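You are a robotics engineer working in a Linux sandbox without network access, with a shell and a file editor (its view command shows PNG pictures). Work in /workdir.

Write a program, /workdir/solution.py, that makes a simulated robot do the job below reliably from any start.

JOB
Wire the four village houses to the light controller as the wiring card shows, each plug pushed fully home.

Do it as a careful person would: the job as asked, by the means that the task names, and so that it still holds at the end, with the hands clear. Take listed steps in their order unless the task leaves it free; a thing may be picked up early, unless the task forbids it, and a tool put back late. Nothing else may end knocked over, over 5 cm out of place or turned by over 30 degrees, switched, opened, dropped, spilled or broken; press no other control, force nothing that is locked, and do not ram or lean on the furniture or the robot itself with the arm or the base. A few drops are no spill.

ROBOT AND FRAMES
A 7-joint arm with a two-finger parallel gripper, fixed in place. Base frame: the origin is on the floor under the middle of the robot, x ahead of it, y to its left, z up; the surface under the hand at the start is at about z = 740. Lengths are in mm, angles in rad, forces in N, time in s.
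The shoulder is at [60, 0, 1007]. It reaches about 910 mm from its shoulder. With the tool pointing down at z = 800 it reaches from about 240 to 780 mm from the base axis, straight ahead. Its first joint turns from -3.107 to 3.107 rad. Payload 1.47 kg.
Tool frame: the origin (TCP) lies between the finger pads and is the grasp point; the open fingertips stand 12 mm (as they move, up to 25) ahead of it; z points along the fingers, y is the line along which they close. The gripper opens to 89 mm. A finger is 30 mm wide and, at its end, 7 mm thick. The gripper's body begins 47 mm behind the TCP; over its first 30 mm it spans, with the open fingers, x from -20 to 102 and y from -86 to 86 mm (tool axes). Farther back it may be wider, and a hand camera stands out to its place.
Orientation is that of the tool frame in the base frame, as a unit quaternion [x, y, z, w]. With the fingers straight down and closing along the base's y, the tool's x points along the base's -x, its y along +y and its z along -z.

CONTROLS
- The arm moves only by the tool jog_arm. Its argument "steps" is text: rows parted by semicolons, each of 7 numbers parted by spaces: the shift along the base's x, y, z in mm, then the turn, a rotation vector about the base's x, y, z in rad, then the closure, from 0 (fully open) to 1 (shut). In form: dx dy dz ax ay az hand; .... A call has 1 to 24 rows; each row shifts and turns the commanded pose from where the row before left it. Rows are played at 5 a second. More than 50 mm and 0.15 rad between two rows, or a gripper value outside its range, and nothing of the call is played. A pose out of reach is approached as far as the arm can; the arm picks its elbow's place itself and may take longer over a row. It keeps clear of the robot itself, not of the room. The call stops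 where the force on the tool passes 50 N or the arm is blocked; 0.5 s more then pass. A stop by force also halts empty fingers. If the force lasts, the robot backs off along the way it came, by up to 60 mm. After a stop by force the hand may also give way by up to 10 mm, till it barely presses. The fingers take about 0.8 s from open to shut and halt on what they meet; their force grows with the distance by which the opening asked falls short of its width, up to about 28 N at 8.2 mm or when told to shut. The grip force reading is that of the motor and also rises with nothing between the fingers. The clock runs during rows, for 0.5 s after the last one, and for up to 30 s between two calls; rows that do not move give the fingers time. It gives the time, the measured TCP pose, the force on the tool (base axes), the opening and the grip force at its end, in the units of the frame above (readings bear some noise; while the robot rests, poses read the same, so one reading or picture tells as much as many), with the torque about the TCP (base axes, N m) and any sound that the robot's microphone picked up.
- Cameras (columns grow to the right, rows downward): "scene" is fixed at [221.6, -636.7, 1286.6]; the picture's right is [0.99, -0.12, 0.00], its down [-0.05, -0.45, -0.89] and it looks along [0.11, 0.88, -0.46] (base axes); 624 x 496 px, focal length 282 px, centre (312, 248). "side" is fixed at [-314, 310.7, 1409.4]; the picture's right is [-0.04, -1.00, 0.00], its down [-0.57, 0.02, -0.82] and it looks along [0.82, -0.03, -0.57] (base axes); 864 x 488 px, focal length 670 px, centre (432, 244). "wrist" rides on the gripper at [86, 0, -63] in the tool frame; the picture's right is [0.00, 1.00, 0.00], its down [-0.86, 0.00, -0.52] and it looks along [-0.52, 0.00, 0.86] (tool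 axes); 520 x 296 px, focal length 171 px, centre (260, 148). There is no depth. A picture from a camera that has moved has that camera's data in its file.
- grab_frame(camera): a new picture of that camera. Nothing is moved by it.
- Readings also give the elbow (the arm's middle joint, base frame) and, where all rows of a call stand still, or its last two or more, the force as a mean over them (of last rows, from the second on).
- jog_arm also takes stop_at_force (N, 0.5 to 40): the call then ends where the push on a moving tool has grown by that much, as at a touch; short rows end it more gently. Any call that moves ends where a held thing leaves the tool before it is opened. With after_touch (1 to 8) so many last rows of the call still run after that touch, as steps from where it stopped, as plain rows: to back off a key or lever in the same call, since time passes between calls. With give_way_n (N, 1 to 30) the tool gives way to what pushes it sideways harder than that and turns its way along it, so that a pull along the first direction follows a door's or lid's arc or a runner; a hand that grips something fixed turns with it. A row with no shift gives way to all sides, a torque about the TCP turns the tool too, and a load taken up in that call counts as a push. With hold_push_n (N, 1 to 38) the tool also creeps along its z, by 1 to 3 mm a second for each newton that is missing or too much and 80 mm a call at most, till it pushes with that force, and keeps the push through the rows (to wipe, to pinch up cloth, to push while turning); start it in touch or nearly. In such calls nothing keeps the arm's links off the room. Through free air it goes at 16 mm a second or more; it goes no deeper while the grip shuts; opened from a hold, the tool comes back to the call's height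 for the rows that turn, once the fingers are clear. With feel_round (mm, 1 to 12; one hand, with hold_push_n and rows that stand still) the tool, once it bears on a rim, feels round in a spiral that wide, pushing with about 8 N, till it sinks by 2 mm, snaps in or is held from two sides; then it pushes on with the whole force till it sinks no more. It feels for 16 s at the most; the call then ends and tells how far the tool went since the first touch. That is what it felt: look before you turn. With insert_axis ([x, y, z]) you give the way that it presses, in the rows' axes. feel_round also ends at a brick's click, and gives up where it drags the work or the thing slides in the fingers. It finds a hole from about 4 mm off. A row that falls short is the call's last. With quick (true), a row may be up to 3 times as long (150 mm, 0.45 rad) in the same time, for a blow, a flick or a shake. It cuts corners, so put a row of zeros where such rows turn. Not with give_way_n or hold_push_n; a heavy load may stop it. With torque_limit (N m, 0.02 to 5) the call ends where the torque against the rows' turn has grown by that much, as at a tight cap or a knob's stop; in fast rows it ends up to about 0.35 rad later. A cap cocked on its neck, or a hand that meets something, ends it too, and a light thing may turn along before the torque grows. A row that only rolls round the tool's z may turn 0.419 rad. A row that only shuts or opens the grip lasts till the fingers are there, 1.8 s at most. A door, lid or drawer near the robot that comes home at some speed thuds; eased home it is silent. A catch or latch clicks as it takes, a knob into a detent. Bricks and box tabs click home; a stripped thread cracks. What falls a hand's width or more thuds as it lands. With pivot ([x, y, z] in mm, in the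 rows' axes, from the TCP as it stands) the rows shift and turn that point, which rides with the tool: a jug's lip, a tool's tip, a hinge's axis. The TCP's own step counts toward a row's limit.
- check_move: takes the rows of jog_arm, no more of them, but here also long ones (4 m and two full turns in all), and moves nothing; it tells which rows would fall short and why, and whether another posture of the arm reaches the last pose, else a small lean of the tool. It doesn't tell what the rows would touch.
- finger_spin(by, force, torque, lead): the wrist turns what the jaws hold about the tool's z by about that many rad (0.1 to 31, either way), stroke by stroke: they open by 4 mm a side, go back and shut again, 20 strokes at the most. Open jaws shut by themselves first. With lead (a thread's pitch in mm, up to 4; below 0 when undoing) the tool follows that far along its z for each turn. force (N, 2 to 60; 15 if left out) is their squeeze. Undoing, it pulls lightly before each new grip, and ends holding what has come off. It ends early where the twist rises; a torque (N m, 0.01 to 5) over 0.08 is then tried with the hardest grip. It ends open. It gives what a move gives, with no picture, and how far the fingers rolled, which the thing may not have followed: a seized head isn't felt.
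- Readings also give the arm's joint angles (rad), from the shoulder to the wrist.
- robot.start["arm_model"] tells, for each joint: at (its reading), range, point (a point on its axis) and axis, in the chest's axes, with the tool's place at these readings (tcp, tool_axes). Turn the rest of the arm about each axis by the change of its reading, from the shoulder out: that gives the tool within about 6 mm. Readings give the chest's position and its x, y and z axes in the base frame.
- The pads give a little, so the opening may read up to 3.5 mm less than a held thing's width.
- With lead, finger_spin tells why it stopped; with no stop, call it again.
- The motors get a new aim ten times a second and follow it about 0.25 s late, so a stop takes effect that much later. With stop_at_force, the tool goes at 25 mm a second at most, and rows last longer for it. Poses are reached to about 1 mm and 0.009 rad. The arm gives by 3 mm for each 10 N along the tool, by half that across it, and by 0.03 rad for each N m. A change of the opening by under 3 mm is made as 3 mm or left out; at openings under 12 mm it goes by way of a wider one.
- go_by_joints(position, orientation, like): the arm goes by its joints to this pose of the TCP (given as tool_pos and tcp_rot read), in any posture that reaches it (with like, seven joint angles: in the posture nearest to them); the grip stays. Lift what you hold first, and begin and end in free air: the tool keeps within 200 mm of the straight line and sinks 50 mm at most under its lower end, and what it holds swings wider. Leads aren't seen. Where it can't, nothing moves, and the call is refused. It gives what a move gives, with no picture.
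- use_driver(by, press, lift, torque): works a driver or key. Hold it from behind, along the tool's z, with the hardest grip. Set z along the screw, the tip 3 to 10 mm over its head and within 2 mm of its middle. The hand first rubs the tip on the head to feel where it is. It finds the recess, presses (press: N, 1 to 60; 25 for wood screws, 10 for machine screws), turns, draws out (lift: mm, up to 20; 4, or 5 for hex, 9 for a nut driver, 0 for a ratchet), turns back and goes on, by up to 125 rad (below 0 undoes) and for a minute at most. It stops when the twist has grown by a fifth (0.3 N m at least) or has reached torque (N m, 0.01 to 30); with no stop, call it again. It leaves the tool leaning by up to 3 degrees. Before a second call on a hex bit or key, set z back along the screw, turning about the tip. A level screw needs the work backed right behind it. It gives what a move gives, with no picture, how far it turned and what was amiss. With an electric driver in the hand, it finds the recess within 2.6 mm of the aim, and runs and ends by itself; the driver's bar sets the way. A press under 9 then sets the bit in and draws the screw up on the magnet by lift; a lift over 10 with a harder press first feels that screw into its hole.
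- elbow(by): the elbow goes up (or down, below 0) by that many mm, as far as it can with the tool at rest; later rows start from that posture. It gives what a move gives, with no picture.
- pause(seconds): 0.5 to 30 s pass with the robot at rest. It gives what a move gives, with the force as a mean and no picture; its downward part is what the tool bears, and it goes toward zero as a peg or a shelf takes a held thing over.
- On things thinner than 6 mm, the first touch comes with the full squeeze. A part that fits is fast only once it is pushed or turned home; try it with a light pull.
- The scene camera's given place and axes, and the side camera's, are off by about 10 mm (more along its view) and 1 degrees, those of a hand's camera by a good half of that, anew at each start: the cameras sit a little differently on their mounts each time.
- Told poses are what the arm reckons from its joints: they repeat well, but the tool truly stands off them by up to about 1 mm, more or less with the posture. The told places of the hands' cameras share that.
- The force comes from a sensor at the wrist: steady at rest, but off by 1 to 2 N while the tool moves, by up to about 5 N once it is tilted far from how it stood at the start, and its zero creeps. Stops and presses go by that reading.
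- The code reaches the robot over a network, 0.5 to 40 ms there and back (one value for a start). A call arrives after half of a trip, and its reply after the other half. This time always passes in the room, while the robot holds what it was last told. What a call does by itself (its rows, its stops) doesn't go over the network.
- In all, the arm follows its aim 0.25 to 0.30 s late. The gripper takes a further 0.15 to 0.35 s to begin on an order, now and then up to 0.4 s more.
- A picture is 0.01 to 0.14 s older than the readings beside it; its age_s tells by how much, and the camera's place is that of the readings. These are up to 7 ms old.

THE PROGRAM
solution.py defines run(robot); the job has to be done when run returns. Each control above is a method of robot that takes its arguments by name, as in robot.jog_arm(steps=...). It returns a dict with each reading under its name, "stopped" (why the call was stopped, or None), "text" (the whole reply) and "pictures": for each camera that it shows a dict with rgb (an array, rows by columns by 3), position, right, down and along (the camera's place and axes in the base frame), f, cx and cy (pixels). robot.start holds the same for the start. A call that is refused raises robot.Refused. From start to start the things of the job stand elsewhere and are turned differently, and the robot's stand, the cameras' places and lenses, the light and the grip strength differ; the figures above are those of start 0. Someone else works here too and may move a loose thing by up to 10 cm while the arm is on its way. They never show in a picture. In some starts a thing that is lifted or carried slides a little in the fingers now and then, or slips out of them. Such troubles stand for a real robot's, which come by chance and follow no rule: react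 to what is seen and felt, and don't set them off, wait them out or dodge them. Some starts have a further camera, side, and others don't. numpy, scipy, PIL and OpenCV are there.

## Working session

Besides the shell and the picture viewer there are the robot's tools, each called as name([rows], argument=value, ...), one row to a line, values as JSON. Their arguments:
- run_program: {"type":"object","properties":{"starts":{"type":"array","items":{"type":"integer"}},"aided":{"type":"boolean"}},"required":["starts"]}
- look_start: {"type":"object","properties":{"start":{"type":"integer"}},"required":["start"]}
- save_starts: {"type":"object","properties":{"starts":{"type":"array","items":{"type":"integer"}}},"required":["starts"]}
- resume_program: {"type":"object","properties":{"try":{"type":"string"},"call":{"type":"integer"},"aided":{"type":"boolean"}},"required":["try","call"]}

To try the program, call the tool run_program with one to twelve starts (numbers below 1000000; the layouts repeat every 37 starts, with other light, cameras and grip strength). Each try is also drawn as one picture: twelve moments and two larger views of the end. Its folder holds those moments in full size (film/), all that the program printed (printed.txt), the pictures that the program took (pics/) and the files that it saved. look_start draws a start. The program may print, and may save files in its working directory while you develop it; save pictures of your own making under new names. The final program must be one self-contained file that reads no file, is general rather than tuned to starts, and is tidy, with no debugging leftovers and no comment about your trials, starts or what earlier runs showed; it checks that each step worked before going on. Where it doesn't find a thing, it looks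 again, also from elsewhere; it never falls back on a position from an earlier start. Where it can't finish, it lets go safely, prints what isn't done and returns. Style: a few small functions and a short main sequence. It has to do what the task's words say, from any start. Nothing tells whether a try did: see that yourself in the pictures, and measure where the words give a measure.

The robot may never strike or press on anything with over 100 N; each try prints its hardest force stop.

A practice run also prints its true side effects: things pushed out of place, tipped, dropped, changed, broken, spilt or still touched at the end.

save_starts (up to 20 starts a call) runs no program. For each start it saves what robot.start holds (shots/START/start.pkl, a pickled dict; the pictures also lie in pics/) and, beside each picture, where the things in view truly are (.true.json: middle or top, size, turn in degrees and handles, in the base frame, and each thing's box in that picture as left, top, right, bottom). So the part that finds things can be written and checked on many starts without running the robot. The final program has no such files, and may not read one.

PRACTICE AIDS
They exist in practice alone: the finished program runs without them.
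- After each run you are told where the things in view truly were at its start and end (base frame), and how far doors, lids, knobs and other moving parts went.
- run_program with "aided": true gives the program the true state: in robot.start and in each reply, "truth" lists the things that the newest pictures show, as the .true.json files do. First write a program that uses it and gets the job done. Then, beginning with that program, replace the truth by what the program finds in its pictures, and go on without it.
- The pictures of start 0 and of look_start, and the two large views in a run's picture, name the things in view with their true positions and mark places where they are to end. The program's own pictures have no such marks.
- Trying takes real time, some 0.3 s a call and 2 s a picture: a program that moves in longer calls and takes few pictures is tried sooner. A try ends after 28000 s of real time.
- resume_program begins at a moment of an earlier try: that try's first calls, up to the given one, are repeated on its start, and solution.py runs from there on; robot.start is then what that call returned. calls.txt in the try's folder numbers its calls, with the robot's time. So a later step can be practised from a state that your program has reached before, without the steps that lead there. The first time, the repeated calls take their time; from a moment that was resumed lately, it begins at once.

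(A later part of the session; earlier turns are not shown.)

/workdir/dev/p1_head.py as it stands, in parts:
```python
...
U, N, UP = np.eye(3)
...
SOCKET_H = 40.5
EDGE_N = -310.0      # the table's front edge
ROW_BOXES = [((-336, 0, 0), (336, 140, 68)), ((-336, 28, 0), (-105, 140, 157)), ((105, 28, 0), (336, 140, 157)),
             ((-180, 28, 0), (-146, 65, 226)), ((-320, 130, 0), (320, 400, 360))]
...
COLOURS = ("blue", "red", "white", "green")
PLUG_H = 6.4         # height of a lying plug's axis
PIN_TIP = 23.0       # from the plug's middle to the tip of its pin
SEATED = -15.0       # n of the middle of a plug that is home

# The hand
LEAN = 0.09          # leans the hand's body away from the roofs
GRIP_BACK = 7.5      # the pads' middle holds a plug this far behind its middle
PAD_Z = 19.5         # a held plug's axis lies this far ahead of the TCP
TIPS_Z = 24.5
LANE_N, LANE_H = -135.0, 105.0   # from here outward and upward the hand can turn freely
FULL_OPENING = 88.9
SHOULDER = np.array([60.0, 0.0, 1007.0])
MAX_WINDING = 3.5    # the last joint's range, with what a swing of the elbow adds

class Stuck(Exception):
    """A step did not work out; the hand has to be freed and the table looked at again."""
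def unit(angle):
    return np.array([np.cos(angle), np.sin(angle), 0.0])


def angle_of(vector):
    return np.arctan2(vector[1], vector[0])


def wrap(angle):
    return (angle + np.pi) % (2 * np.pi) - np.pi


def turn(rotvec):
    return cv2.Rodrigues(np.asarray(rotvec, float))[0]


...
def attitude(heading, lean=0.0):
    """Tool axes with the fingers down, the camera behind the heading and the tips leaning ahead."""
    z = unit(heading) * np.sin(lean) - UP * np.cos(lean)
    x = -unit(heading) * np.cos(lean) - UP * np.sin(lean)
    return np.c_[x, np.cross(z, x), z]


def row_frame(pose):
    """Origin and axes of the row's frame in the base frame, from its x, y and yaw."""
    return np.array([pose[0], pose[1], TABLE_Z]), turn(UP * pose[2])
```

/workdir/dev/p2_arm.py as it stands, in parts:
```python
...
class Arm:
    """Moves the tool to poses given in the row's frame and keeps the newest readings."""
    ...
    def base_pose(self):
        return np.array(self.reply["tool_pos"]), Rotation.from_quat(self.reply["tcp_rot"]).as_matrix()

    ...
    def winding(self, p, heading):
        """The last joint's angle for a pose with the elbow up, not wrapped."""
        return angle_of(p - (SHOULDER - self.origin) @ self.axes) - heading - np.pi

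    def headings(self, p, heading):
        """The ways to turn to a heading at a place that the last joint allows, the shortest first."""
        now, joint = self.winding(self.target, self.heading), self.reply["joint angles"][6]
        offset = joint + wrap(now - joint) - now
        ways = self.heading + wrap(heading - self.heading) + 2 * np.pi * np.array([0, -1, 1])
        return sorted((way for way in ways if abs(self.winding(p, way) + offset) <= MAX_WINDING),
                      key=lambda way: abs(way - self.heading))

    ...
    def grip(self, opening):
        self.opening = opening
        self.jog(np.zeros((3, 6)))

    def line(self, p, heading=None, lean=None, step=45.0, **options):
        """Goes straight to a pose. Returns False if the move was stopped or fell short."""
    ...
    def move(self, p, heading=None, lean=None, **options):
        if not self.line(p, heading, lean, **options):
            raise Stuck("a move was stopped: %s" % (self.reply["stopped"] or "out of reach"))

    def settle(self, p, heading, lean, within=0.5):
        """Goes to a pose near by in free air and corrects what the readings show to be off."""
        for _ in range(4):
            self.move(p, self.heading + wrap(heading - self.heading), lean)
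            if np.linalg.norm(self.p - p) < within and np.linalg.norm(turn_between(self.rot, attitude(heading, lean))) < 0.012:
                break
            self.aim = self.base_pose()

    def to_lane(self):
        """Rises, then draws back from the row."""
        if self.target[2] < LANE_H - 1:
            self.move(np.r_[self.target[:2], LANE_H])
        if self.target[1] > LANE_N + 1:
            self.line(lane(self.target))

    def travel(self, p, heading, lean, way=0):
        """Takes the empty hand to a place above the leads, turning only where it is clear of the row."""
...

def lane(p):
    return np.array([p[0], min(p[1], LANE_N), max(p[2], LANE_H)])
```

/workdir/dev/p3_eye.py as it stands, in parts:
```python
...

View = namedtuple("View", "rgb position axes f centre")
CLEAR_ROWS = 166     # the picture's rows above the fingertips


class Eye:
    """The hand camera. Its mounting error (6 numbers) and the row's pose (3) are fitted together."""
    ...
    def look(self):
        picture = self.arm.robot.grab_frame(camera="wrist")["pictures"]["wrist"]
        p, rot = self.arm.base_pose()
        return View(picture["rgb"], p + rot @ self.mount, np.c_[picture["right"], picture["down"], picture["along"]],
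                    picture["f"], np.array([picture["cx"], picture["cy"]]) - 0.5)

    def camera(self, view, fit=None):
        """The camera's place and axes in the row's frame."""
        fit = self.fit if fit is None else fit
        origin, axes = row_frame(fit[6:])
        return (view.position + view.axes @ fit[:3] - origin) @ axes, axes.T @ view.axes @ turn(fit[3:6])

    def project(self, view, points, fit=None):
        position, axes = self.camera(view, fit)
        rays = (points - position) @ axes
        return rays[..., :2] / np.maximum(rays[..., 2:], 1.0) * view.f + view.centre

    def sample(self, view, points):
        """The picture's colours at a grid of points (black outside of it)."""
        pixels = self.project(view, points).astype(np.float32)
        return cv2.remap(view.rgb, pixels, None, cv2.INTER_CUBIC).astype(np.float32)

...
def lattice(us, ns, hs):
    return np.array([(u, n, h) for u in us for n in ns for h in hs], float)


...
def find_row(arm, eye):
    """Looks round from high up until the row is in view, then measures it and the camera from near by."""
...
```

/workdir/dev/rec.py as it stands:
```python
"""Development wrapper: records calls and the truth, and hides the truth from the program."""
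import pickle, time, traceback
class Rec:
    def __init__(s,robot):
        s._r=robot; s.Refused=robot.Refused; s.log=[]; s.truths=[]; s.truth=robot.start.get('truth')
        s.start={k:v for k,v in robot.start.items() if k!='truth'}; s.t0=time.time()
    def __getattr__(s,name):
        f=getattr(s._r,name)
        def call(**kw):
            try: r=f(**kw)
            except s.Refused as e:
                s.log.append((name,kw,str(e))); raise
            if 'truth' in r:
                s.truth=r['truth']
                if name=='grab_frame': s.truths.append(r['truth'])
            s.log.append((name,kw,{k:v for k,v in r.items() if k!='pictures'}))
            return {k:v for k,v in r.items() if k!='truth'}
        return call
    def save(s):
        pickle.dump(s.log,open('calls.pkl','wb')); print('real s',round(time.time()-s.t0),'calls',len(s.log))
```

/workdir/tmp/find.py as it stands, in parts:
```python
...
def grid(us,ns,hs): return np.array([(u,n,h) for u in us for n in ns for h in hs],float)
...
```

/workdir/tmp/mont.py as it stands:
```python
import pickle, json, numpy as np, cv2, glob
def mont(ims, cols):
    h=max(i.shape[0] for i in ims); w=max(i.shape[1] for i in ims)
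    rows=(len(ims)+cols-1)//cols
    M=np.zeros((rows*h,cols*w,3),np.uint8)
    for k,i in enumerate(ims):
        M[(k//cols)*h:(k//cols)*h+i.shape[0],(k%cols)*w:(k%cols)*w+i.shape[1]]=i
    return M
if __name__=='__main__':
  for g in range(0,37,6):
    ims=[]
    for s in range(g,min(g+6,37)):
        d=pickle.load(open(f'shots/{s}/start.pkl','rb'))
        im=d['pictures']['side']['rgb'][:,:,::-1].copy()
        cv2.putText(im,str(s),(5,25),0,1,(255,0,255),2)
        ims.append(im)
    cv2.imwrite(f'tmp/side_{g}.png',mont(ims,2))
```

```bash
cd /workdir && cat > dev/p4_map.py <<'E'


# ---------------------------------------------------------------- finding the leads

Plug = namedtuple("Plug", "colour p heading score")
TABLE, UNSEEN = len(COLOURS), len(COLOURS) + 1
# The leads' colours and the table's own, each divided by the table's, and how far shade may dim them
TINTS = np.array([[0.38, 0.70, 1.55], [1.24, 0.43, 0.50], [1.62, 1.87, 2.33], [0.51, 1.10, 0.79], [1, 1, 1]])
DIMMEST = (0.5, 0.5, 0.66, 0.5, 0.2)


def plug_outline():
    """Points (ahead, aside) on and round a plug, and their weights: above 0 where its colour shows."""
    x, y = (grid.ravel() for grid in np.meshgrid(np.arange(-33, 34, 1.5), np.arange(-10.5, 11, 1.5)))
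    half = np.select([x > 13.5, x > -12.5, x > -23], [-9, 6.5, 3.5], 2.0)
    weights = np.where(abs(y) < half, 1.0, -0.5 * (abs(y) > half + 1) * (abs(y) < half + 4.6))
    weights[(x > 14.5) & (x < 20) & (abs(y) > 2) & (abs(y) < 7)] = -1.0
    weights[(x > 24) & (abs(y) < 4)] = -0.7
    return np.c_[x, y][weights != 0], weights[weights != 0] / abs(weights).sum()


OUTLINE, OUTLINE_WEIGHTS = plug_outline()


def placed(points, poses):
    """Points (ahead, aside) as seen from each pose (u, n, heading), in the row's frame."""
    cos, sin = np.cos(poses[:, 2:]), np.sin(poses[:, 2:])
    return np.stack([poses[:, :1] + cos * points[:, 0] - sin * points[:, 1],
                     poses[:, 1:2] + sin * points[:, 0] + cos * points[:, 1]], -1)


class Plan:
    """The table from above, in cells of 1 mm: which lead's colour lies where."""

    def __init__(self, eye, views, left=-540, right=540):
        self.corner = np.array([left, EDGE_N + 7])
        points = lattice(np.arange(left, right), np.arange(self.corner[1], -1), [PLUG_H])
        points = points.reshape(int(right - left), -1, 3).transpose(1, 0, 2)
        self.labels, nearest = np.full(points.shape[:2], UNSEEN), np.full(points.shape[:2], np.inf)
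        for view in views:
            pixels = eye.project(view, points)
            seen = (pixels > 1).all(2) & (pixels < [2 * view.centre[0] - 1, view.clear]).all(2)
            distance = np.linalg.norm(points - eye.camera(view)[0], axis=2)
            better = seen & (distance < nearest)
            if better.any():
                rgb = eye.sample(view, points)
                self.labels[better] = classify(rgb[better] / np.median(rgb[seen & (distance < 400)], 0))
                nearest[better] = distance[better]

    def read(self, image, places):
        cells = np.rint(places[..., 1::-1] - self.corner[::-1]).astype(int).clip(0, np.array(image.shape) - 1)
        return image[cells[..., 0], cells[..., 1]]

    def places(self, mask):
        return np.argwhere(mask)[:, ::-1] + self.corner

    def plugs(self, colour):
        """The plugs of a colour that lie on the table, the clearest first."""
        own, found = self.labels == COLOURS.index(colour), []
        evidence = cv2.GaussianBlur(own * 1.0 - (self.labels == TABLE), (0, 0), 0.8)
        thick = self.places(cv2.blur(own * 1.0, (9, 9)) > 0.7)[::2]
        poses = np.array([[*place, angle] for place in thick for angle in np.arange(0, 6.28, 0.2)]).reshape(-1, 3)
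        scores = self.read(evidence, placed(OUTLINE, poses)) @ OUTLINE_WEIGHTS
        while len(found) < 2 and len(poses):
            pose = poses[scores.argmax()]
            near = pose + lattice(np.arange(-2, 2.1, 0.5), np.arange(-2, 2.1, 0.5), np.arange(-0.2, 0.21, 0.025))
            fine = self.read(evidence, placed(OUTLINE, near)) @ OUTLINE_WEIGHTS
            pose = near[np.argsort(-fine)[:12]].mean(0)
            if fine.max() < PLUG_SCORE:
                break
            found.append(Plug(colour, np.r_[pose[:2], PLUG_H], pose[2], fine.max()))
            ahead, aside = ((poses[:, :2] - pose[:2]) @ turn(UP * pose[2])[:2, :2]).T
            apart = (abs(ahead) > 24) | (abs(aside) > 10)
            poses, scores = poses[apart], scores[apart]
        return found


def classify(tints):
    """Which of TINTS each colour is nearest to, with shade allowed for."""
    misses = []
    for tint, dimmest in zip(TINTS, DIMMEST):
        light = (tints @ tint / (tint @ tint)).clip(dimmest, 1.25)
        misses.append(((tints - light[:, None] * tint) ** 2).sum(1))
    return np.argmin(misses, 0)
E
python3 - <<'E'
s=open('/workdir/dev/p3_eye.py').read()
s=s.replace('''View = namedtuple("View", "rgb position axes f centre")
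CLEAR_ROWS = 166     # the picture's rows above the fingertips
''','''View = namedtuple("View", "rgb position axes f centre clear")   # clear: the rows above the fingertips
''')
s=s.replace('''        return View(picture["rgb"], p + rot @ self.mount, np.c_[picture["right"], picture["down"], picture["along"]],
                    picture["f"], np.array([picture["cx"], picture["cy"]]) - 0.5)
''','''        view = View(picture["rgb"], p + rot @ self.mount, np.c_[picture["right"], picture["down"], picture["along"]],
                    picture["f"], np.array([picture["cx"], picture["cy"]]) - 0.5, 0)
        tip = self.arm.p + self.arm.rot @ [18, 0, TIPS_Z if self.arm.width < 80 else 14]
        return view._replace(clear=self.project(view, tip)[1] - 3)
''')
open('/workdir/dev/p3_eye.py','w').write(s)
s=open('/workdir/dev/p1_head.py').read()
s=s.replace("SEATED = -15.0 ","PLUG_SCORE = 0.3     # the least match with a plug's outline\nSEATED = -15.0 ")
s=s.replace("LEAN = 0.09 ","LEAN = 0.12 ")
open('/workdir/dev/p1_head.py','w').write(s)
E
cat dev/p1_head.py dev/p2_arm.py dev/p3_eye.py dev/p4_map.py > dev/core.py
cat > tmp/v4.py <<'E'
import sys,pickle,glob,time; sys.path.insert(0,'/workdir/dev'); sys.path.insert(0,'/workdir/tmp')
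import core
from core import *
from mont import mont
np.set_printoptions(precision=1,suppress=True,linewidth=200)
PAL=np.array([[255,80,0],[0,0,255],[255,255,255],[0,200,0],[70,90,110],[0,0,0]],np.uint8)
def draw(plan,plugs):
    im=np.ascontiguousarray(PAL[plan.labels])
    for p in plugs:
        c=placed(np.array([[-12.5,-8],[13.5,-8],[25,0],[13.5,8],[-12.5,8]]),np.array([[*p.p[:2],p.heading]]))[0]-plan.corner
        cv2.polylines(im,[np.rint(c).astype(np.int32)],True,(0,255,255),1)
    return np.ascontiguousarray(im[::-1])
if __name__=='__main__':
  ims=[]
  for f in sorted(glob.glob('runs/01[12]*/data.pkl')):
    d=pickle.load(open(f,'rb'))
    eye=Eye.__new__(Eye); eye.fit=d['fit']; o,A=row_frame(eye.fit[6:])
    t0=time.time(); plan=Plan(eye,[View(*v,168) for v in d['views']],-450,450)
    plugs=[p for c in COLOURS for p in plan.plugs(c)]; t1=time.time()
    T=[t for TT in d['truth'] for t in TT if 'plug' in t['name']]
    s=''
    for p in plugs:
        t=min([t for t in T if p.colour in t['name']],key=lambda t:np.linalg.norm((np.array(t['centre'])-o)@A-p.p))
        e=((np.array(t['centre'])-o)@A-p.p)@turn(UP*p.heading)
        ea=(np.degrees(p.heading+eye.fit[8])-t['yaw']+180)%180-90
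        s+=' %s %.2f(%.1f,%.1f,%.0f)'%(p.colour[0],p.score,e[0],e[1],ea)
    print(f[14:-9],'%.1fs'%(t1-t0),s)
    ims.append(draw(plan,plugs))
  cv2.imwrite('tmp/a.png',mont([ims[i] for i in (0,1,5,6,7,8)],2))
E
python3 tmp/v4.py
```

```text
39 1.2s  b 0.91(0.2,1.0,-2) b 0.78(-1.0,-0.2,-1) r 0.92(1.4,-0.3,1) r 0.92(2.3,-0.2,1) w 0.93(0.6,0.6,-2) w 0.93(0.8,-0.3,-2) g 0.90(0.7,0.2,0) g 0.85(0.4,1.1,-0)
42 0.9s  b 0.92(-0.5,-0.4,-0) b 0.93(-0.7,-0.6,-2) r 0.91(0.8,-0.0,0) r 0.90(1.3,-0.3,-0) w 0.87(1.5,0.6,1) w 0.76(1.8,1.4,1) g 0.90(-0.8,-0.3,0) g 0.87(-0.9,0.3,1)
48 1.0s  b 0.92(-1.1,0.1,-1) b 0.91(-1.2,0.5,-2) r 0.91(-0.4,-0.4,1) r 0.87(-0.2,-0.7,1) w 0.92(0.3,0.2,-1) w 0.93(0.7,0.4,-1) g 0.89(0.8,0.1,2) g 0.89(0.1,0.9,1)
45 1.0s  b 0.92(-0.3,0.2,-1) b 0.91(-0.6,0.9,-1) r 0.90(3.3,0.9,1) r 0.87(2.1,0.1,3) w 0.82(-0.9,-0.5,-0) w 0.84(-0.5,-1.1,0) g 0.89(0.5,-0.1,1) g 0.91(0.1,0.2,1)
52 1.1s  b 0.92(0.7,0.8,-3) b 0.91(0.7,0.7,-1) r 0.92(-0.7,1.9,0) r 0.88(1.2,1.5,1) w 0.92(0.4,0.9,-2) w 0.91(0.9,1.4,-2) g 0.92(0.7,-0.8,1) g 0.90(-0.2,-0.1,1)
57 0.8s  b 0.91(-1.8,0.6,-0) b 0.91(-1.9,-0.1,-0) r 0.87(1.1,0.1,0) r 0.86(0.8,-0.7,0) w 0.91(0.9,0.4,-1) w 0.84(1.4,0.9,-1) g 0.90(1.3,0.5,-1) g 0.88(0.7,0.6,-1)
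60 1.1s  b 0.94(-0.5,-1.2,-0) b 0.92(-0.9,-1.2,1) r 0.92(0.5,1.0,1) r 0.77(-0.3,1.8,1) w 0.92(-0.1,1.0,1) w 0.87(-1.0,1.1,1) g 0.92(-1.2,-0.8,1) g 0.89(-1.0,-0.5,1)
62 0.9s  b 0.93(0.6,-0.6,-1) b 0.85(0.8,-0.8,-1) r 0.84(-0.8,-1.0,0) r 0.90(1.1,0.4,-1) w 0.85(1.0,1.4,-6) w 0.84(0.4,0.7,-1) g 0.93(0.3,-0.1,0) g 0.90(0.5,-0.9,-0)
63 0.9s  b 0.94(-0.7,0.0,1) b 0.91(-0.9,-0.8,-0) r 0.91(-0.5,-0.1,-0) r 0.90(-1.6,0.2,1) w 0.90(1.0,0.4,-0) w 0.89(0.8,-0.1,-0) g 0.92(-0.1,0.8,-2) g 0.91(0.9,0.6,0)
67 0.9s  b 0.91(-1.1,0.1,-2) b 0.90(-0.3,-0.8,-1) r 0.88(3.5,0.6,1) r 0.85(3.0,0.2,1) w 0.92(1.1,1.2,-1) w 0.92(2.0,2.0,-2) g 0.89(-0.4,-0.2,-1) g 0.81(-0.9,-0.3,-0)
72 0.9s  b 0.93(0.8,-1.0,1) b 0.89(0.6,-1.6,1) r 0.91(1.2,1.3,2) r 0.87(1.5,0.4,2) w 0.93(2.2,2.0,-2) w 0.78(1.2,0.9,0) g 0.86(-0.9,-0.5,1) g 0.84(-0.4,-0.4,1)
```

View /workdir/tmp/a.png

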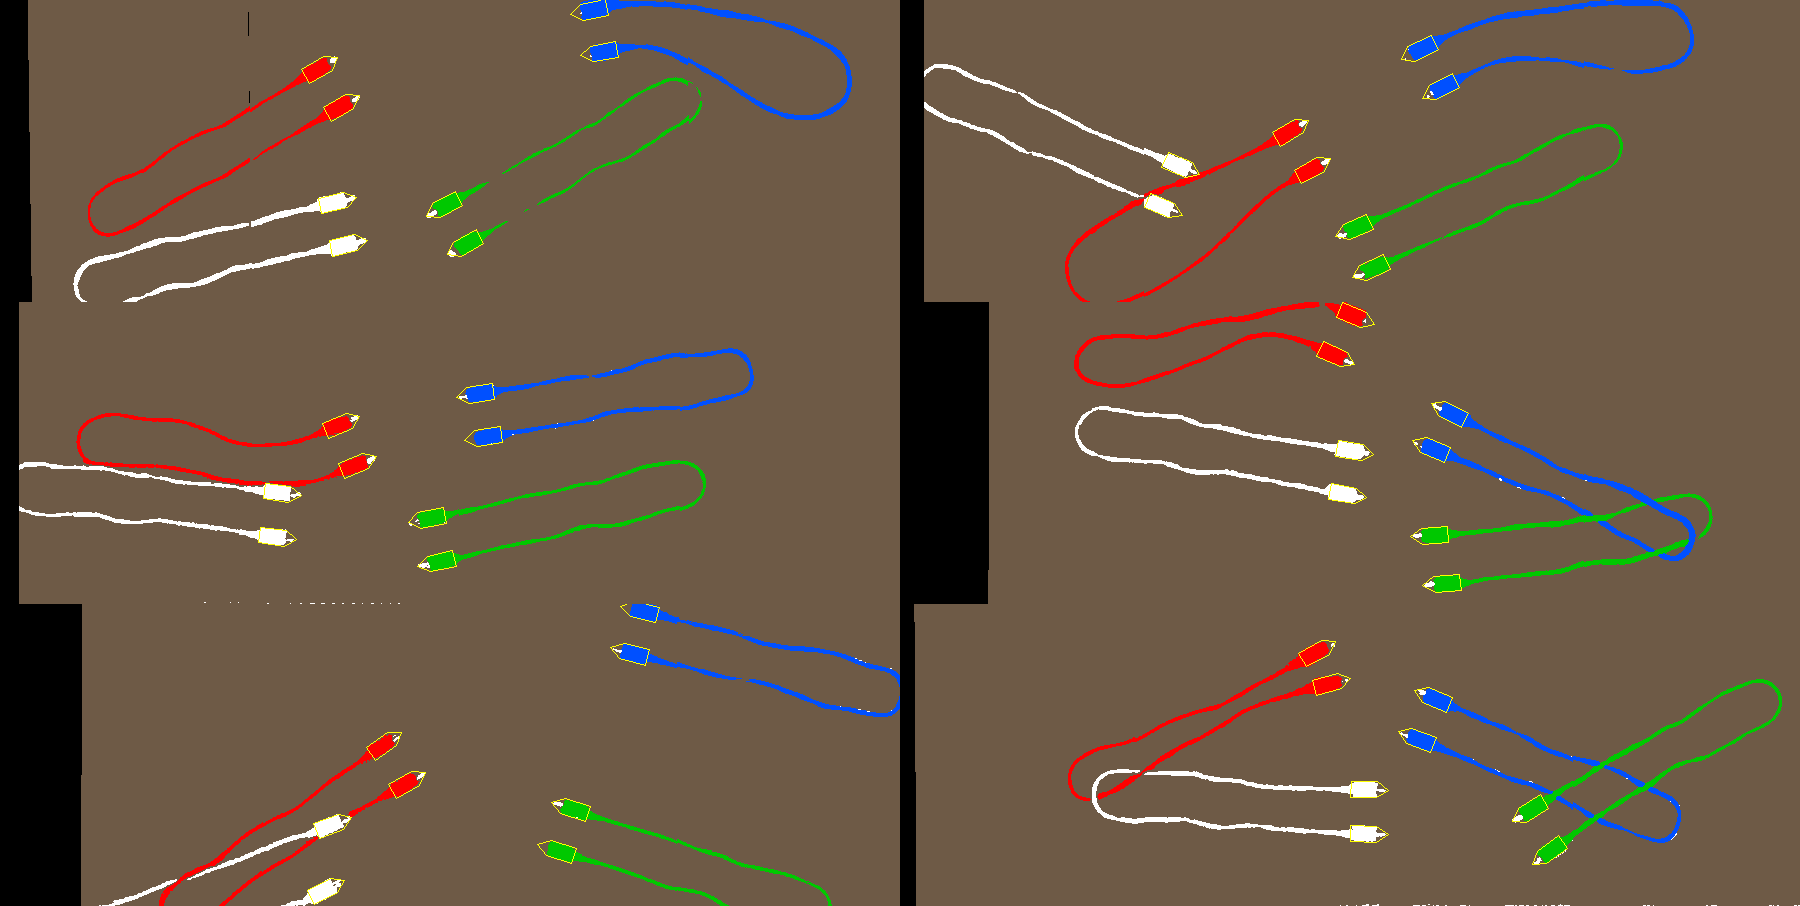

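```bash
cd /workdir && python3 - <<'E'
s=open('/workdir/dev/p4_map.py').read()
s=s.replace('''    return np.argmin(misses, 0)''','''    return np.argmin(np.transpose(misses) * [1, 1, 1.2, 0.55, 1], 1)''')
open('/workdir/dev/p4_map.py','w').write(s)
s=open('/workdir/dev/p1_head.py').read()
s=s.replace("PLUG_SCORE = 0.3 ","PLUG_SCORE = 0.55")
s=s.replace("MAX_WINDING = 3.5 ","MAX_WINDING = 3.4 ")
s=s.replace('''GRIP_BACK = 7.5      # the pads' middle holds a plug this far behind its middle
PAD_Z = 19.5         # a held plug's axis lies this far ahead of the TCP
TIPS_Z = 24.5
''','''TIPS_Z = 24.5        # from the TCP to the nearly shut fingertips
GRIP_H = 27.0        # the TCP's height with the leaning fingertips just clear of the table
GRIP_BACK = 10.0     # the TCP stands this far behind a held plug's middle
PLUG_OPENING = 24.0
''')
open('/workdir/dev/p1_head.py','w').write(s)
s=open('/workdir/dev/p2_arm.py').read()
s=s.replace('''

def lane(p):''','''
    def unwind(self):
        """Brings the elbow back up, high above the table, if it has swung far aside."""
        joints = self.reply["joint angles"]
        if abs(joints[2]) < 0.7:
            return
        self.travel(np.array([np.clip(self.target[0], -100, 100), -190, 280]), self.side_heading(), 0.0)
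        p, rot = self.aim
        like = [angle_of(p - SHOULDER), -0.2, 0, 2.1, 0, 1.2, wrap(self.winding(self.target, self.heading))]
        try:
            self.reply = self.robot.go_by_joints(position=p.tolist(), like=like,
                                                 orientation=Rotation.from_matrix(rot).as_quat().tolist())
        except self.robot.Refused:
            self.reply = self.robot.elbow(by=300)
        self.aim = self.base_pose()

    def side_heading(self):
        """The nearer heading along the row."""
        return np.pi if self.reply["joint angles"][6] > 0 else 0.0


def lane(p):''')
open('/workdir/dev/p2_arm.py','w').write(s)
E
cat > dev/p5_work.py <<'E'


def survey(arm, eye):
    """Photographs the table from end to end."""
    arm.unwind()
    heading, views = arm.side_heading(), []
    for u in np.array([-300, -100, 100, 300]) * (1 if arm.p[0] < 0 else -1):
        arm.travel(np.array([u, -150, 280]) - attitude(heading, -0.3) @ eye.mount, heading, -0.3)
        views.append(eye.look())
    return Plan(eye, views)


# ---------------------------------------------------------------- room for the hand

def hand_hull(opening):
    """Points on the hand, in the tool's axes."""
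    def block(xs, ys, zs):
        return lattice(*(np.linspace(a, b, int(abs(b - a) / 12) + 2) for a, b in (xs, ys, zs)))

    gap = opening / 2
    half = np.r_[block((-16, 16), (gap, gap + 7), (TIPS_Z, 14)), block((-16, 16), (gap, gap + 13), (14, -15)),
                 block((-20, 20), (0, gap + 17), (-22, -30)), block((-22, 22), (0, 54 + 0.42 * opening), (-38, -47)),
                 block((-30, 30), (0, 52), (-90, -90)), block((-37, 37), (0, 45), (-150, -200)),
                 block((-58, -30), (0, 25), (-85, -85)), block((22, 116), (0, 45), (-62, -62))]
    return np.r_[half, half * [1, -1, 1]]


def hand_fits(p, heading, opening, sockets):
    """Whether the hand can come down to p without touching the row or the plugs in its sockets."""
    points = p + hand_hull(opening) @ attitude(heading, LEAN).T
    boxes = ROW_BOXES + [((u - 7, -45, 0), (u + 7, 0, 48)) for u in sockets]
    return not any(((points > np.subtract(low, 3)) & (points < np.add(high, 3))).all(1).any() for low, high in boxes)


def grip_place(plug):
    return np.r_[(plug.p - GRIP_BACK * unit(plug.heading))[:2], GRIP_H]


def under_fingers(plan, plug):
    """How many cells of other things lie where the fingers come down and close on a plug."""
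    strip = lattice(np.arange(-26, 12), np.r_[-21:-9, 10:22], [0])
    labels = plan.read(plan.labels, placed(strip, np.array([[*plug.p[:2], plug.heading]])))
    return (labels != TABLE).sum()


def can_take(plan, plug, sockets):
    return under_fingers(plan, plug) < 12 and hand_fits(grip_place(plug), plug.heading, PLUG_OPENING, sockets)


# ---------------------------------------------------------------- handling a plug

def take(arm, eye, plug, sockets):
    """Looks at a plug again from near by and grips it. Returns its middle in the tool's axes."""
    arm.opening = PLUG_OPENING
    if not arm.travel(grip_place(plug) + 50 * UP, plug.heading, LEAN):
        raise Stuck("the plug is out of reach")
    arm.settle(grip_place(plug) + 50 * UP, plug.heading, LEAN, within=1.5)
    plan = Plan(eye, [eye.look()], int(plug.p[0]) - 70, int(plug.p[0]) + 70)
    near = [other for other in plan.plugs(plug.colour) if np.linalg.norm(other.p - plug.p) < 9]
    LOG("close", plan, near)
    if not near or not can_take(plan, near[0], sockets):
        raise Stuck("the plug has moved or is not free")
    plug = near[0]
    arm.settle(grip_place(plug) + 14 * UP, plug.heading, LEAN)
    arm.line(arm.target - 14 * UP, step=2.5, stop_at_force=4)
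    if arm.p[2] > GRIP_H + 1.5:
        raise Stuck("something lies under the fingers")
    LOG("down", arm.p - grip_place(plug), arm.force)
    arm.grip(0)
    LOG("gripped", arm.width, arm.force, arm.reply["grasp_force"])
    if not 11 < arm.width < 15:
        raise Stuck("the fingers did not close on the plug alone")
    return (plug.p - arm.p) @ arm.rot


def carry(arm, u):
    """Takes the held plug to the front of a socket, stopping if its cable pulls."""
    arm.move(np.r_[arm.target[:2], LANE_H], stop_at_force=10)
    if arm.target[1] > LANE_N:
        arm.move(lane(arm.target), stop_at_force=10)
    gate = np.array([u, LANE_N, LANE_H])
    way = arm.headings(np.array([u, -30, 60]), np.pi / 2)[0]
    LOG("turn by", way - arm.heading)
    arm.move(gate, way, stop_at_force=10)


def insert(arm, eye, u, held):
    def place(n, du=0, dh=0):
        return np.array([u + du, n, SOCKET_H + dh]) - attitude(np.pi / 2, LEAN) @ held

    arm.move(place(-80, 0, 5), stop_at_force=10)
    LOG("inhand", eye.look())
    arm.settle(place(-29), np.pi / 2, LEAN)
    rest = arm.force
    LOG("front", eye.look(), arm.width, arm.reply["joint angles"])
    snaps = 0
    for k in range(34):
        arm.line(arm.target + (4 if k == 0 else 1.5) * N)
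        p = arm.p + arm.rot @ held
        snap = "snap" in arm.reply["text"]
        LOG("  push", p - [u, 0, SOCKET_H], arm.force - rest, "SNAP" if snap else "")
        snaps += snap or snaps > 0
        if snaps > 5 or rest[1] - arm.force[1] > 27:
            break
    arm.line(arm.target + (arm.force - rest)[1] / 1.9 * N)
    arm.grip(PLUG_OPENING)
    arm.move(arm.target - 6 * N + 20 * UP)
    return snaps > 0


def run(robot):
    arm = Arm(robot)
    eye = Eye(arm)
    find_row(arm, eye)
    wiring = {"white": (-278, -23), "green": (-163, 69), "red": (163, -69), "blue": (278, 23)}
    home = {}
    for _ in range(12):
        plan = survey(arm, eye)
        plugs = [p for c in COLOURS for p in plan.plugs(c) if any(u not in home for u in wiring[c])]
        LOG("plan", plan, plugs)
        free = [p for p in plugs if can_take(plan, p, home)]
        if not free:
            break
        plug = max(free, key=lambda p: p.p[1] + 1000 * (p.colour in home.values()))
        u = max((u for u in wiring[plug.colour] if u not in home), key=lambda u: abs(u - plug.p[0]))
        LOG("GO", plug.colour, plug.p, u, arm.reply["t"])
        try:
            held = take(arm, eye, plug, home)
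            carry(arm, u)
            if insert(arm, eye, u, held):
                home[u] = plug.colour
        except Stuck as why:
            LOG("STUCK", why)
            arm.grip(PLUG_OPENING)
        arm.to_lane()
        arm.opening = FULL_OPENING
        if len(home) == 8:
            break
    LOG("plan", survey(arm, eye), [])
    LOG("home", home)
E
cat > dev/p8_log.py <<'E'


# ---- development only
np.set_printoptions(precision=1, suppress=True, linewidth=200)
_PAL = np.array([[255,80,0],[0,0,255],[255,255,255],[0,200,0],[70,90,110],[0,0,0]], np.uint8)
_count = [0]
def LOG(tag, *things):
    out = []
    for k, t in enumerate(things):
        if isinstance(t, Plan):
            im = np.ascontiguousarray(_PAL[t.labels])
            for p in things[k + 1]:
                c = placed(np.array([[-12.5,-8],[13.5,-8],[25,0],[13.5,8],[-12.5,8]]), np.array([[*p.p[:2], p.heading]]))[0] - t.corner
                cv2.polylines(im, [np.rint(c).astype(np.int32)], True, (0,255,255), 1)
            _count[0] += 1; name = '%03d_%s' % (_count[0], tag)
            cv2.imwrite(name + '.png', im[::-1]); out.append(name)
            import pickle; t.labels = t.labels.astype(np.uint8); pickle.dump((t.labels, t.corner), open(name + '.pkl', 'wb'))
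        elif isinstance(t, View):
            _count[0] += 1; name = '%03d_%s' % (_count[0], tag)
            cv2.imwrite(name + '.png', t.rgb[:, :, ::-1]); out.append(name)
        elif isinstance(t, list) and t and isinstance(t[0], Plug):
            out.append(' '.join('%s(%.0f,%.0f,%.0f|%.2f)' % (p.colour[0], *p.p[:2], np.degrees(wrap(p.heading)), p.score) for p in t))
        elif isinstance(t, float):
            out.append('%.2f' % t)
        else:
            out.append(t)
    print(tag, *out)
E
cat > mk.sh <<'E'
cd /workdir && cat dev/p1_head.py dev/p2_arm.py dev/p3_eye.py dev/p4_map.py dev/p5_work.py dev/p8_log.py > dev/core.py && python3 -c "
import sys; sys.path.insert(0,'dev'); import core"
E
sh mk.sh; cat solution.py
```

```text
import sys; sys.path.insert(0,'/workdir/dev')
from rec import Rec
import core
def run(robot):
    r=Rec(robot)
    try: core.run(r)
    finally: r.save()
```

run_program(starts=[57], aided=true)

```text
start 57: the program ran to its end; ended at 471 s after 387 calls; force stops 0; side effects: none; picture: runs/013_start57/film.png
truly, at the start (base frame, mm): white lead middle [103.0, 449.0, 742.0]; white plug middle [181.0, 318.0, 746.0], turned 39.0 degrees; white plug middle [216.0, 346.0, 746.0], turned 39.0 degrees; green lead middle [422.0, 119.0, 742.0]; green plug middle [283.0, 181.0, 746.0], turned 58.0 degrees; green plug middle [306.0, 219.0, 746.0], turned 58.0 degrees; red lead middle [188.0, 430.0, 742.0]; red plug middle [288.0, 310.0, 746.0], turned 67.0 degrees; red plug middle [305.0, 351.0, 746.0], turned 67.0 degrees; blue lead middle [542.0, 168.0, 742.0]; blue plug middle [406.0, 235.0, 746.0], turned 55.0 degrees; blue plug middle [431.0, 272.0, 746.0], turned 55.0 degrees
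truly, at the end (base frame, mm): white lead middle [289.0, 462.0, 757.0]; white plug middle [268.0, 548.0, 780.0], turned 135.0 degrees; white plug middle [448.0, 368.0, 780.0], turned 135.0 degrees; green lead middle [374.0, 284.0, 748.0]; green plug middle [239.0, 146.0, 746.0], turned 112.0 degrees; green plug middle [349.0, 466.0, 779.0], turned -46.0 degrees; red lead middle [490.0, 273.0, 759.0]; red plug middle [415.0, 400.0, 780.0], turned 136.0 degrees; red plug middle [580.0, 236.0, 780.0], turned 136.0 degrees; blue lead middle [521.0, 158.0, 765.0]; blue plug middle [480.0, 335.0, 779.0], turned 134.0 degrees; blue plug middle [661.0, 155.0, 780.0], turned -45.0 degrees; scrap tray middle [-78.0, 785.0, 760.0], turned -45.0 degrees
.92)
GO white [-162.6 -273.6    6.4] -278 329.70
close 022_close w(-163,-273,-36|0.75)
down [0.3 0.3 0.4] [-0.1 -0.4  0.6]
gripped 12.90 [-0.1 -0.4  0.7] 27.80
turn by 2.19
inhand 023_inhand
front 024_front 12.90 [0.904, 0.487, 0.36, 1.962, -0.367, 0.637, -2.424]
  push [ -0.1 -24.7   0.5] [-0.1 -0.2  0.3] 
  push [ -0.1 -23.2   0.7] [0.1 0.2 0.1] 
  push [  0.3 -21.3   0.9] [-0.1 -0.2  0.1] 
  push [  0.1 -20.8  -0.4] [ 0.8 -1.1 -1.4] 
  push [  0.3 -19.4  -0.4] [ 1.  -3.  -1.3] 
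  push [  0.2 -18.8  -0.3] [ 1.3 -3.6 -0.8] 
  push [  0.4 -18.   -0.4] [ 1.6 -5.9  0.3] 
  push [  0.4 -17.4  -0.4] [ 2.8 -8.2  1.8] 
  push [  0.3 -17.   -0. ] [ 2.3 -9.7  1.7] 
  push [  0.3 -16.3  -0.5] [  3.7 -12.4   2.9] 
  push [  0.2 -15.1  -0.4] [  3.6 -13.4   3.1] 
  push [  0.3 -13.7  -0.3] [  3.6 -13.    3.3] 
  push [  0.2 -12.3  -0.3] [  3.6 -13.2   3.4] SNAP
  push [  0.2 -12.1  -0.3] [  4.5 -15.6   4.2] 
  push [  0.3 -12.1  -0.2] [  6.2 -21.    6.6] 
  push [  0.3 -12.   -0.2] [  6.4 -23.8   7.7] 
  push [  0.2 -12.   -0.3] [  7.5 -25.5   8.2] 
  push [  0.3 -11.4  -0.8] [  7.6 -27.3   8.5] 
plan 025_plan g(-17,-219,-167|0.92) g(-8,-262,-166|0.90)
GO green [ -17.5 -218.8    6.4] -163 385.10
close 026_close g(-17,-218,-167|0.76)
down [0.7 0.3 0.5] [-0.4 -0.6  0.6]
gripped 12.90 [-0.5 -0.5  0.7] 27.60
turn by -1.79
inhand 027_inhand
front 028_front 12.90 [-1.138, -0.635, 2.126, 2.093, 0.799, 0.719, 2.847]
  push [ -1.1 -25.    0.2] [-0.6  0.1 -0.2] 
  push [  0.  -24.   -0.3] [ 0.2 -0.1 -0.3] 
  push [  0.  -22.7  -0.3] [ 1.2 -2.8 -0.9] 
  push [  0.1 -22.   -0.2] [ 1.2 -3.9 -0.7] 
  push [ -0.  -21.3  -0.3] [ 1.6 -6.4  0.3] 
  push [ -0.1 -20.5  -0.3] [ 0.6 -7.9  0.6] 
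  push [ -0.2 -19.9  -0.3] [  1.1 -10.3   1.8] 
  push [  0.  -19.1  -0.1] [  1.  -14.5   5.2] 
  push [ -0.  -19.1  -0. ] [  1.2 -14.7   4.1] 
  push [  0.1 -18.4   0.2] [  1.1 -18.5   7.2] 
  push [ -0.1 -15.   -0. ] [  0.8 -15.8   5.6] SNAP
  push [ -0.2 -14.2  -0.2] [  1.  -16.5   4.2] 
  push [ -0.3 -14.3  -0.3] [  1.  -19.    5.2] 
  push [ -0.3 -14.   -0.6] [  1.2 -22.8   7.1] 
  push [ -0.3 -13.9  -0.7] [  1.  -26.1   8.5] 
  push [ -0.2 -13.6  -0.5] [  0.9 -29.1  10. ] 
plan 029_plan g(-171,-0,-98|0.72) g(-10,-305,90|0.56)
GO green [  -9.5 -304.8    6.4] 69 446.60
close 030_close []
STUCK the plug has moved or is not free
plan 031_plan g(-172,-1,-99|0.61)
plan 032_plan []
home {278: 'blue', 23: 'blue', 163: 'red', -69: 'red', -23: 'white', -278: 'white', -163: 'green'}
real s 758 calls 387
```

```bash
cd /workdir && grep -v push runs/013_start57/printed.txt | head -70; grep -B3 -A3 SNAP runs/013_start57/printed.txt | head -42; cat > tmp/plans.py <<'E'
import sys,glob,cv2,numpy as np; sys.path.insert(0,'/workdir/tmp')
from mont import mont
fs=sorted(glob.glob(f'runs/{sys.argv[1]}/*_{sys.argv[2]}.png')); fs=[f for f in fs if f.split('/')[-1][0].isdigit()]
sc=float(sys.argv[3]) if len(sys.argv)>3 else 0.6; cols=int(sys.argv[4]) if len(sys.argv)>4 else 2
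if len(sys.argv)>5: fs=fs[int(sys.argv[5]):int(sys.argv[6])]
ims=[]
for f in fs:
    im=cv2.resize(cv2.imread(f),None,fx=sc,fy=sc,interpolation=cv2.INTER_AREA if sc<1 else cv2.INTER_CUBIC); cv2.putText(im,f.split('/')[-1][:3],(3,14),0,.5,(255,0,255),1); ims.append(cv2.copyMakeBorder(im,0,3,0,3,cv2.BORDER_CONSTANT))
cv2.imwrite('tmp/a.png',mont(ims,cols))
E
python3 tmp/plans.py 013_start57 plan 0.6 2
```

```text
plan 001_plan b(39,-136,-170|0.93) b(31,-93,-171|0.93) r(-114,-126,22|0.89) r(-97,-166,22|0.83) w(-178,-236,-8|0.91) w(-173,-192,-6|0.83) g(-8,-261,-167|0.91) g(-18,-218,-167|0.93)
GO blue [ 31.4 -92.7   6.4] 278 29.80
close 002_close b(33,-93,-170|0.79)
down [-0.2 -0.2 -0.3] [-0.1 -0.3  0.6]
gripped 12.90 [ 0.1 -0.6  0.4] 27.90
turn by -1.75
inhand 003_inhand
front 004_front 12.90 [0.684, 0.648, -0.545, 1.766, 0.552, 0.773, 2.21]
plan 005_plan b(51,-149,-176|0.92) b(275,-2,-78|0.68) r(-113,-125,23|0.87) r(-98,-166,22|0.84) w(-178,-236,-7|0.92) w(-174,-192,-7|0.85) g(-18,-218,-168|0.93) g(-8,-261,-168|0.91)
GO blue [  50.8 -149.3    6.4] 23 90.40
close 006_close b(54,-150,-175|0.78)
down [-0.3  0.1 -0.3] [-0.4 -0.4  0.5]
gripped 13.20 [-0.4 -0.4  0.5] 27.50
turn by -1.65
inhand 007_inhand
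front 008_front 13.20 [0.972, 0.337, -0.304, 2.19, 0.218, 0.515, 2.857]
plan 009_plan r(-113,-126,22|0.90) r(-97,-166,22|0.85) w(-178,-236,-8|0.88) w(-173,-192,-7|0.84) g(-18,-218,-168|0.92) g(-9,-261,-167|0.87)
GO red [-113.3 -126.     6.4] 163 142.90
close 010_close r(-114,-127,22|0.66)
down [0.3 0.1 0.3] [ 0.1 -0.1  1. ]
gripped 13.20 [ 0.2 -0.1  0.9] 28.00
turn by -5.09
inhand 011_inhand
front 012_front 13.20 [0.796, 0.452, -0.412, 2.032, 0.38, 0.606, 2.48]
plan 013_plan r(-99,-239,-122|0.88) r(172,-0,-104|0.63) w(-174,-192,-7|0.90) w(-179,-236,-7|0.88) g(-8,-261,-166|0.92) g(-18,-218,-167|0.92)
GO red [ -99.4 -238.8    6.4] -69 208.80
close 014_close r(-99,-238,-122|0.68)
down [-0.2  0.4  0.3] [ 0.1 -0.4  0.3]
gripped 12.90 [-0.3 -0.3  0.8] 28.10
turn by -2.58
inhand 015_inhand
front 016_front 13.20 [-1.25, -0.641, 2.061, 2.143, 0.866, 0.724, 2.611]
plan 017_plan w(-174,-192,-7|0.91) w(-178,-236,-7|0.89) g(-18,-218,-167|0.93) g(-8,-261,-166|0.92)
GO white [-173.5 -192.     6.4] -23 267.20
close 018_close w(-175,-192,-6|0.72)
down [-0.2  0.5  0. ] [ 0.2 -0.1  0.6]
gripped 12.90 [ 0.1 -0.1  0.7] 27.70
turn by 1.67
inhand 019_inhand
front 020_front 12.90 [2.779, -0.744, -1.96, 2.133, -0.997, 0.81, -2.506]
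plan 021_plan w(-163,-274,-37|0.91) w(-13,-1,-81|0.67) g(-17,-219,-166|0.91) g(-7,-261,-167|0.92)
GO white [-162.6 -273.6    6.4] -278 329.70
close 022_close w(-163,-273,-36|0.75)
down [0.3 0.3 0.4] [-0.1 -0.4  0.6]
gripped 12.90 [-0.1 -0.4  0.7] 27.80
turn by 2.19
inhand 023_inhand
front 024_front 12.90 [0.904, 0.487, 0.36, 1.962, -0.367, 0.637, -2.424]
plan 025_plan g(-17,-219,-167|0.92) g(-8,-262,-166|0.90)
GO green [ -17.5 -218.8    6.4] -163 385.10
close 026_close g(-17,-218,-167|0.76)
down [0.7 0.3 0.5] [-0.4 -0.6  0.6]
gripped 12.90 [-0.5 -0.5  0.7] 27.60
turn by -1.79
inhand 027_inhand
front 028_front 12.90 [-1.138, -0.635, 2.126, 2.093, 0.799, 0.719, 2.847]
plan 029_plan g(-171,-0,-98|0.72) g(-10,-305,90|0.56)
GO green [  -9.5 -304.8    6.4] 69 446.60
close 030_close []
STUCK the plug has moved or is not free
plan 031_plan g(-172,-1,-99|0.61)
plan 032_plan []
home {278: 'blue', 23: 'blue', 163: 'red', -69: 'red', -23: 'white', -278: 'white', -163: 'green'}
real s 758 calls 387
  push [  0.5 -18.5  -0.7] [ -6.5 -17.9   6. ] 
  push [  0.5 -18.   -0.6] [ -7.6 -20.2   7.5] 
  push [  0.5 -17.8  -0.8] [ -7.8 -22.3   7.8] 
  push [  0.5 -14.   -0.9] [ -6.4 -17.4   5.9] SNAP
  push [  0.5 -13.9  -0.8] [ -7.8 -21.    6.1] 
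  push [  0.5 -13.9  -1. ] [ -9.  -23.7   7. ] 
  push [  0.5 -13.9  -1.1] [ -8.8 -24.9   7.3] 
--
  push [ -0.2 -19.3  -0.7] [ -0.4 -15.8   7. ] 
  push [ -0.2 -18.8  -1. ] [  0.2 -17.5   7.2] 
  push [ -0.1 -16.9  -0.9] [  0.  -16.2   5.6] 
  push [ -0.1 -15.2  -0.9] [ -0.2 -15.8   5.4] SNAP
  push [ -0.1 -14.6  -1. ] [ -0.2 -18.5   6.5] 
  push [ -0.1 -14.7  -0.9] [  0.4 -20.9   7.6] 
  push [ -0.1 -14.6  -0.9] [ -0.1 -23.5   9. ] 
--
  push [  0.1 -19.9  -0.4] [-1.9 -8.2  2.4] 
  push [  0.4 -18.8  -0.4] [-2.6 -9.3  3.2] 
  push [  0.3 -17.1  -0.4] [-2.5 -9.1  3.3] 
  push [  0.2 -15.8  -0.3] [-2.5 -9.4  3.4] SNAP
  push [  0.2 -15.3  -0.3] [ -3.1 -11.4   4.3] 
  push [  0.2 -15.2  -0.3] [ -4.1 -15.3   6.2] 
  push [  0.3 -14.9  -0.5] [ -5.1 -19.7   7.9] 
--
  push [ -0.4 -16.7  -0.1] [-2.3 -9.2  4.1] 
  push [ -0.3 -14.1   0. ] [-3.  -9.5  4. ] 
  push [ -0.2 -13.3  -0.2] [-2.4 -9.   4. ] 
  push [ -0.3 -11.9  -0.3] [ -2.3 -10.    4.7] SNAP
  push [ -0.3 -11.9  -0.2] [ -2.9 -14.3   6.7] 
  push [ -0.3 -11.9  -0.2] [ -2.5 -16.3   7.4] 
  push [ -0.3 -11.9  -0.2] [ -2.9 -19.6   8.8] 
--
  push [  0.6 -19.7  -0.1] [-0.5 -6.6  2.7] 
  push [  0.4 -19.1  -0. ] [ 0.3 -8.2  3. ] 
  push [  0.3 -17.    0.1] [ 0.6 -7.3  2.3] 
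  push [  0.2 -16.   -0.1] [ 0.5 -7.8  2.8] SNAP
  push [  0.5 -15.   -0.1] [  0.5 -10.8   4.3] 
  push [  0.5 -14.9  -0.1] [  0.5 -13.4   5.2] 
  push [  0.5 -14.9  -0.2] [  0.8 -16.4   6.5] 
--
  push [  0.3 -16.3  -0.5] [  3.7 -12.4   2.9] 
  push [  0.2 -15.1  -0.4] [  3.6 -13.4   3.1] 
```

View /workdir/tmp/a.png

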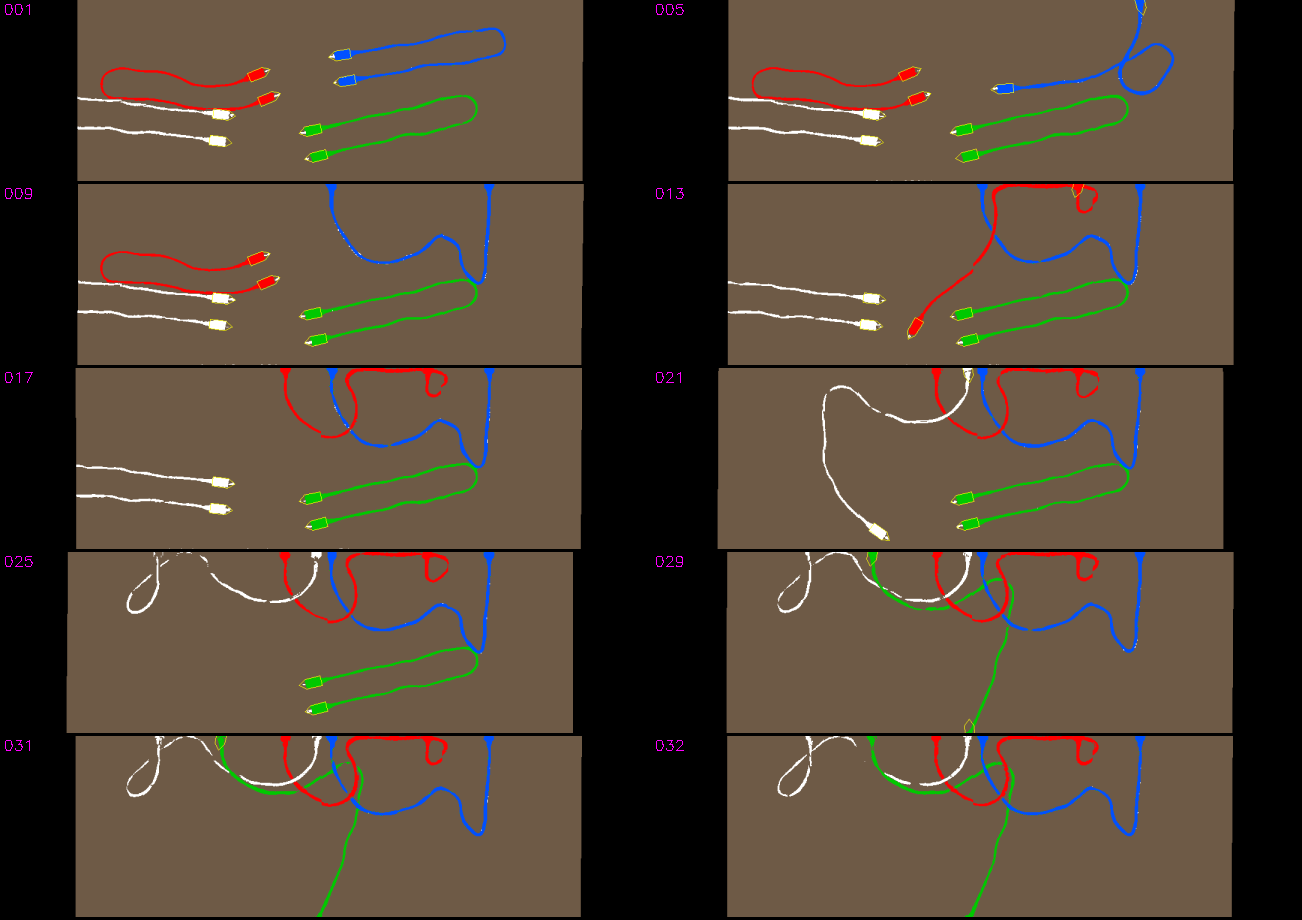

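```bash
cd /workdir && python3 - <<'E'
s=open('/workdir/dev/rec.py').read()
s=s.replace("            try: r=f(**kw)\n","            t0=time.time()\n            try: r=f(**kw)\n")
s=s.replace("            if 'truth' in r:\n","            r['real']=time.time()-t0\n            if 'truth' in r:\n")
open('/workdir/dev/rec.py','w').write(s)
E
cat > dev/x2.py <<'E'
from core import *
def run(robot):
    arm=Arm(robot); eye=Eye(arm); find_row(arm,eye)
    for op,hd,u0 in ((24,0.0,-278),(24,0.0,-163),(24,0.0,-40),(16,0.0,-278),(24,0.8,-278),(24,0.8,-40),(24,1.2,-240)):
        arm.to_lane(); arm.grip(op)
        arm.travel(np.array([u0,-135,105]),hd,LEAN)
        arm.move([u0,-85,45]); arm.settle(np.array([u0,-80,34.]),hd,LEAN)
        ok=arm.line([u0,-12,34],step=2.0,stop_at_force=3)
        M=np.array(arm.reply['moment'])@arm.axes
        print('open',op,'hd',hd,'u',u0,'->',arm.p,'F',arm.force,'M',np.round(M,2).tolist(),ok)
        arm.move([u0,-85,45])
E
sed -i 's/^import core/import x2 as core/' solution.py; python3 tmp/plans.py 013_start57 close 2.5 4 && python3 -c "
import cv2; im=cv2.imread('/workdir/tmp/a.png'); print(im.shape)"
```

```text
(1516, 1412, 3)
```

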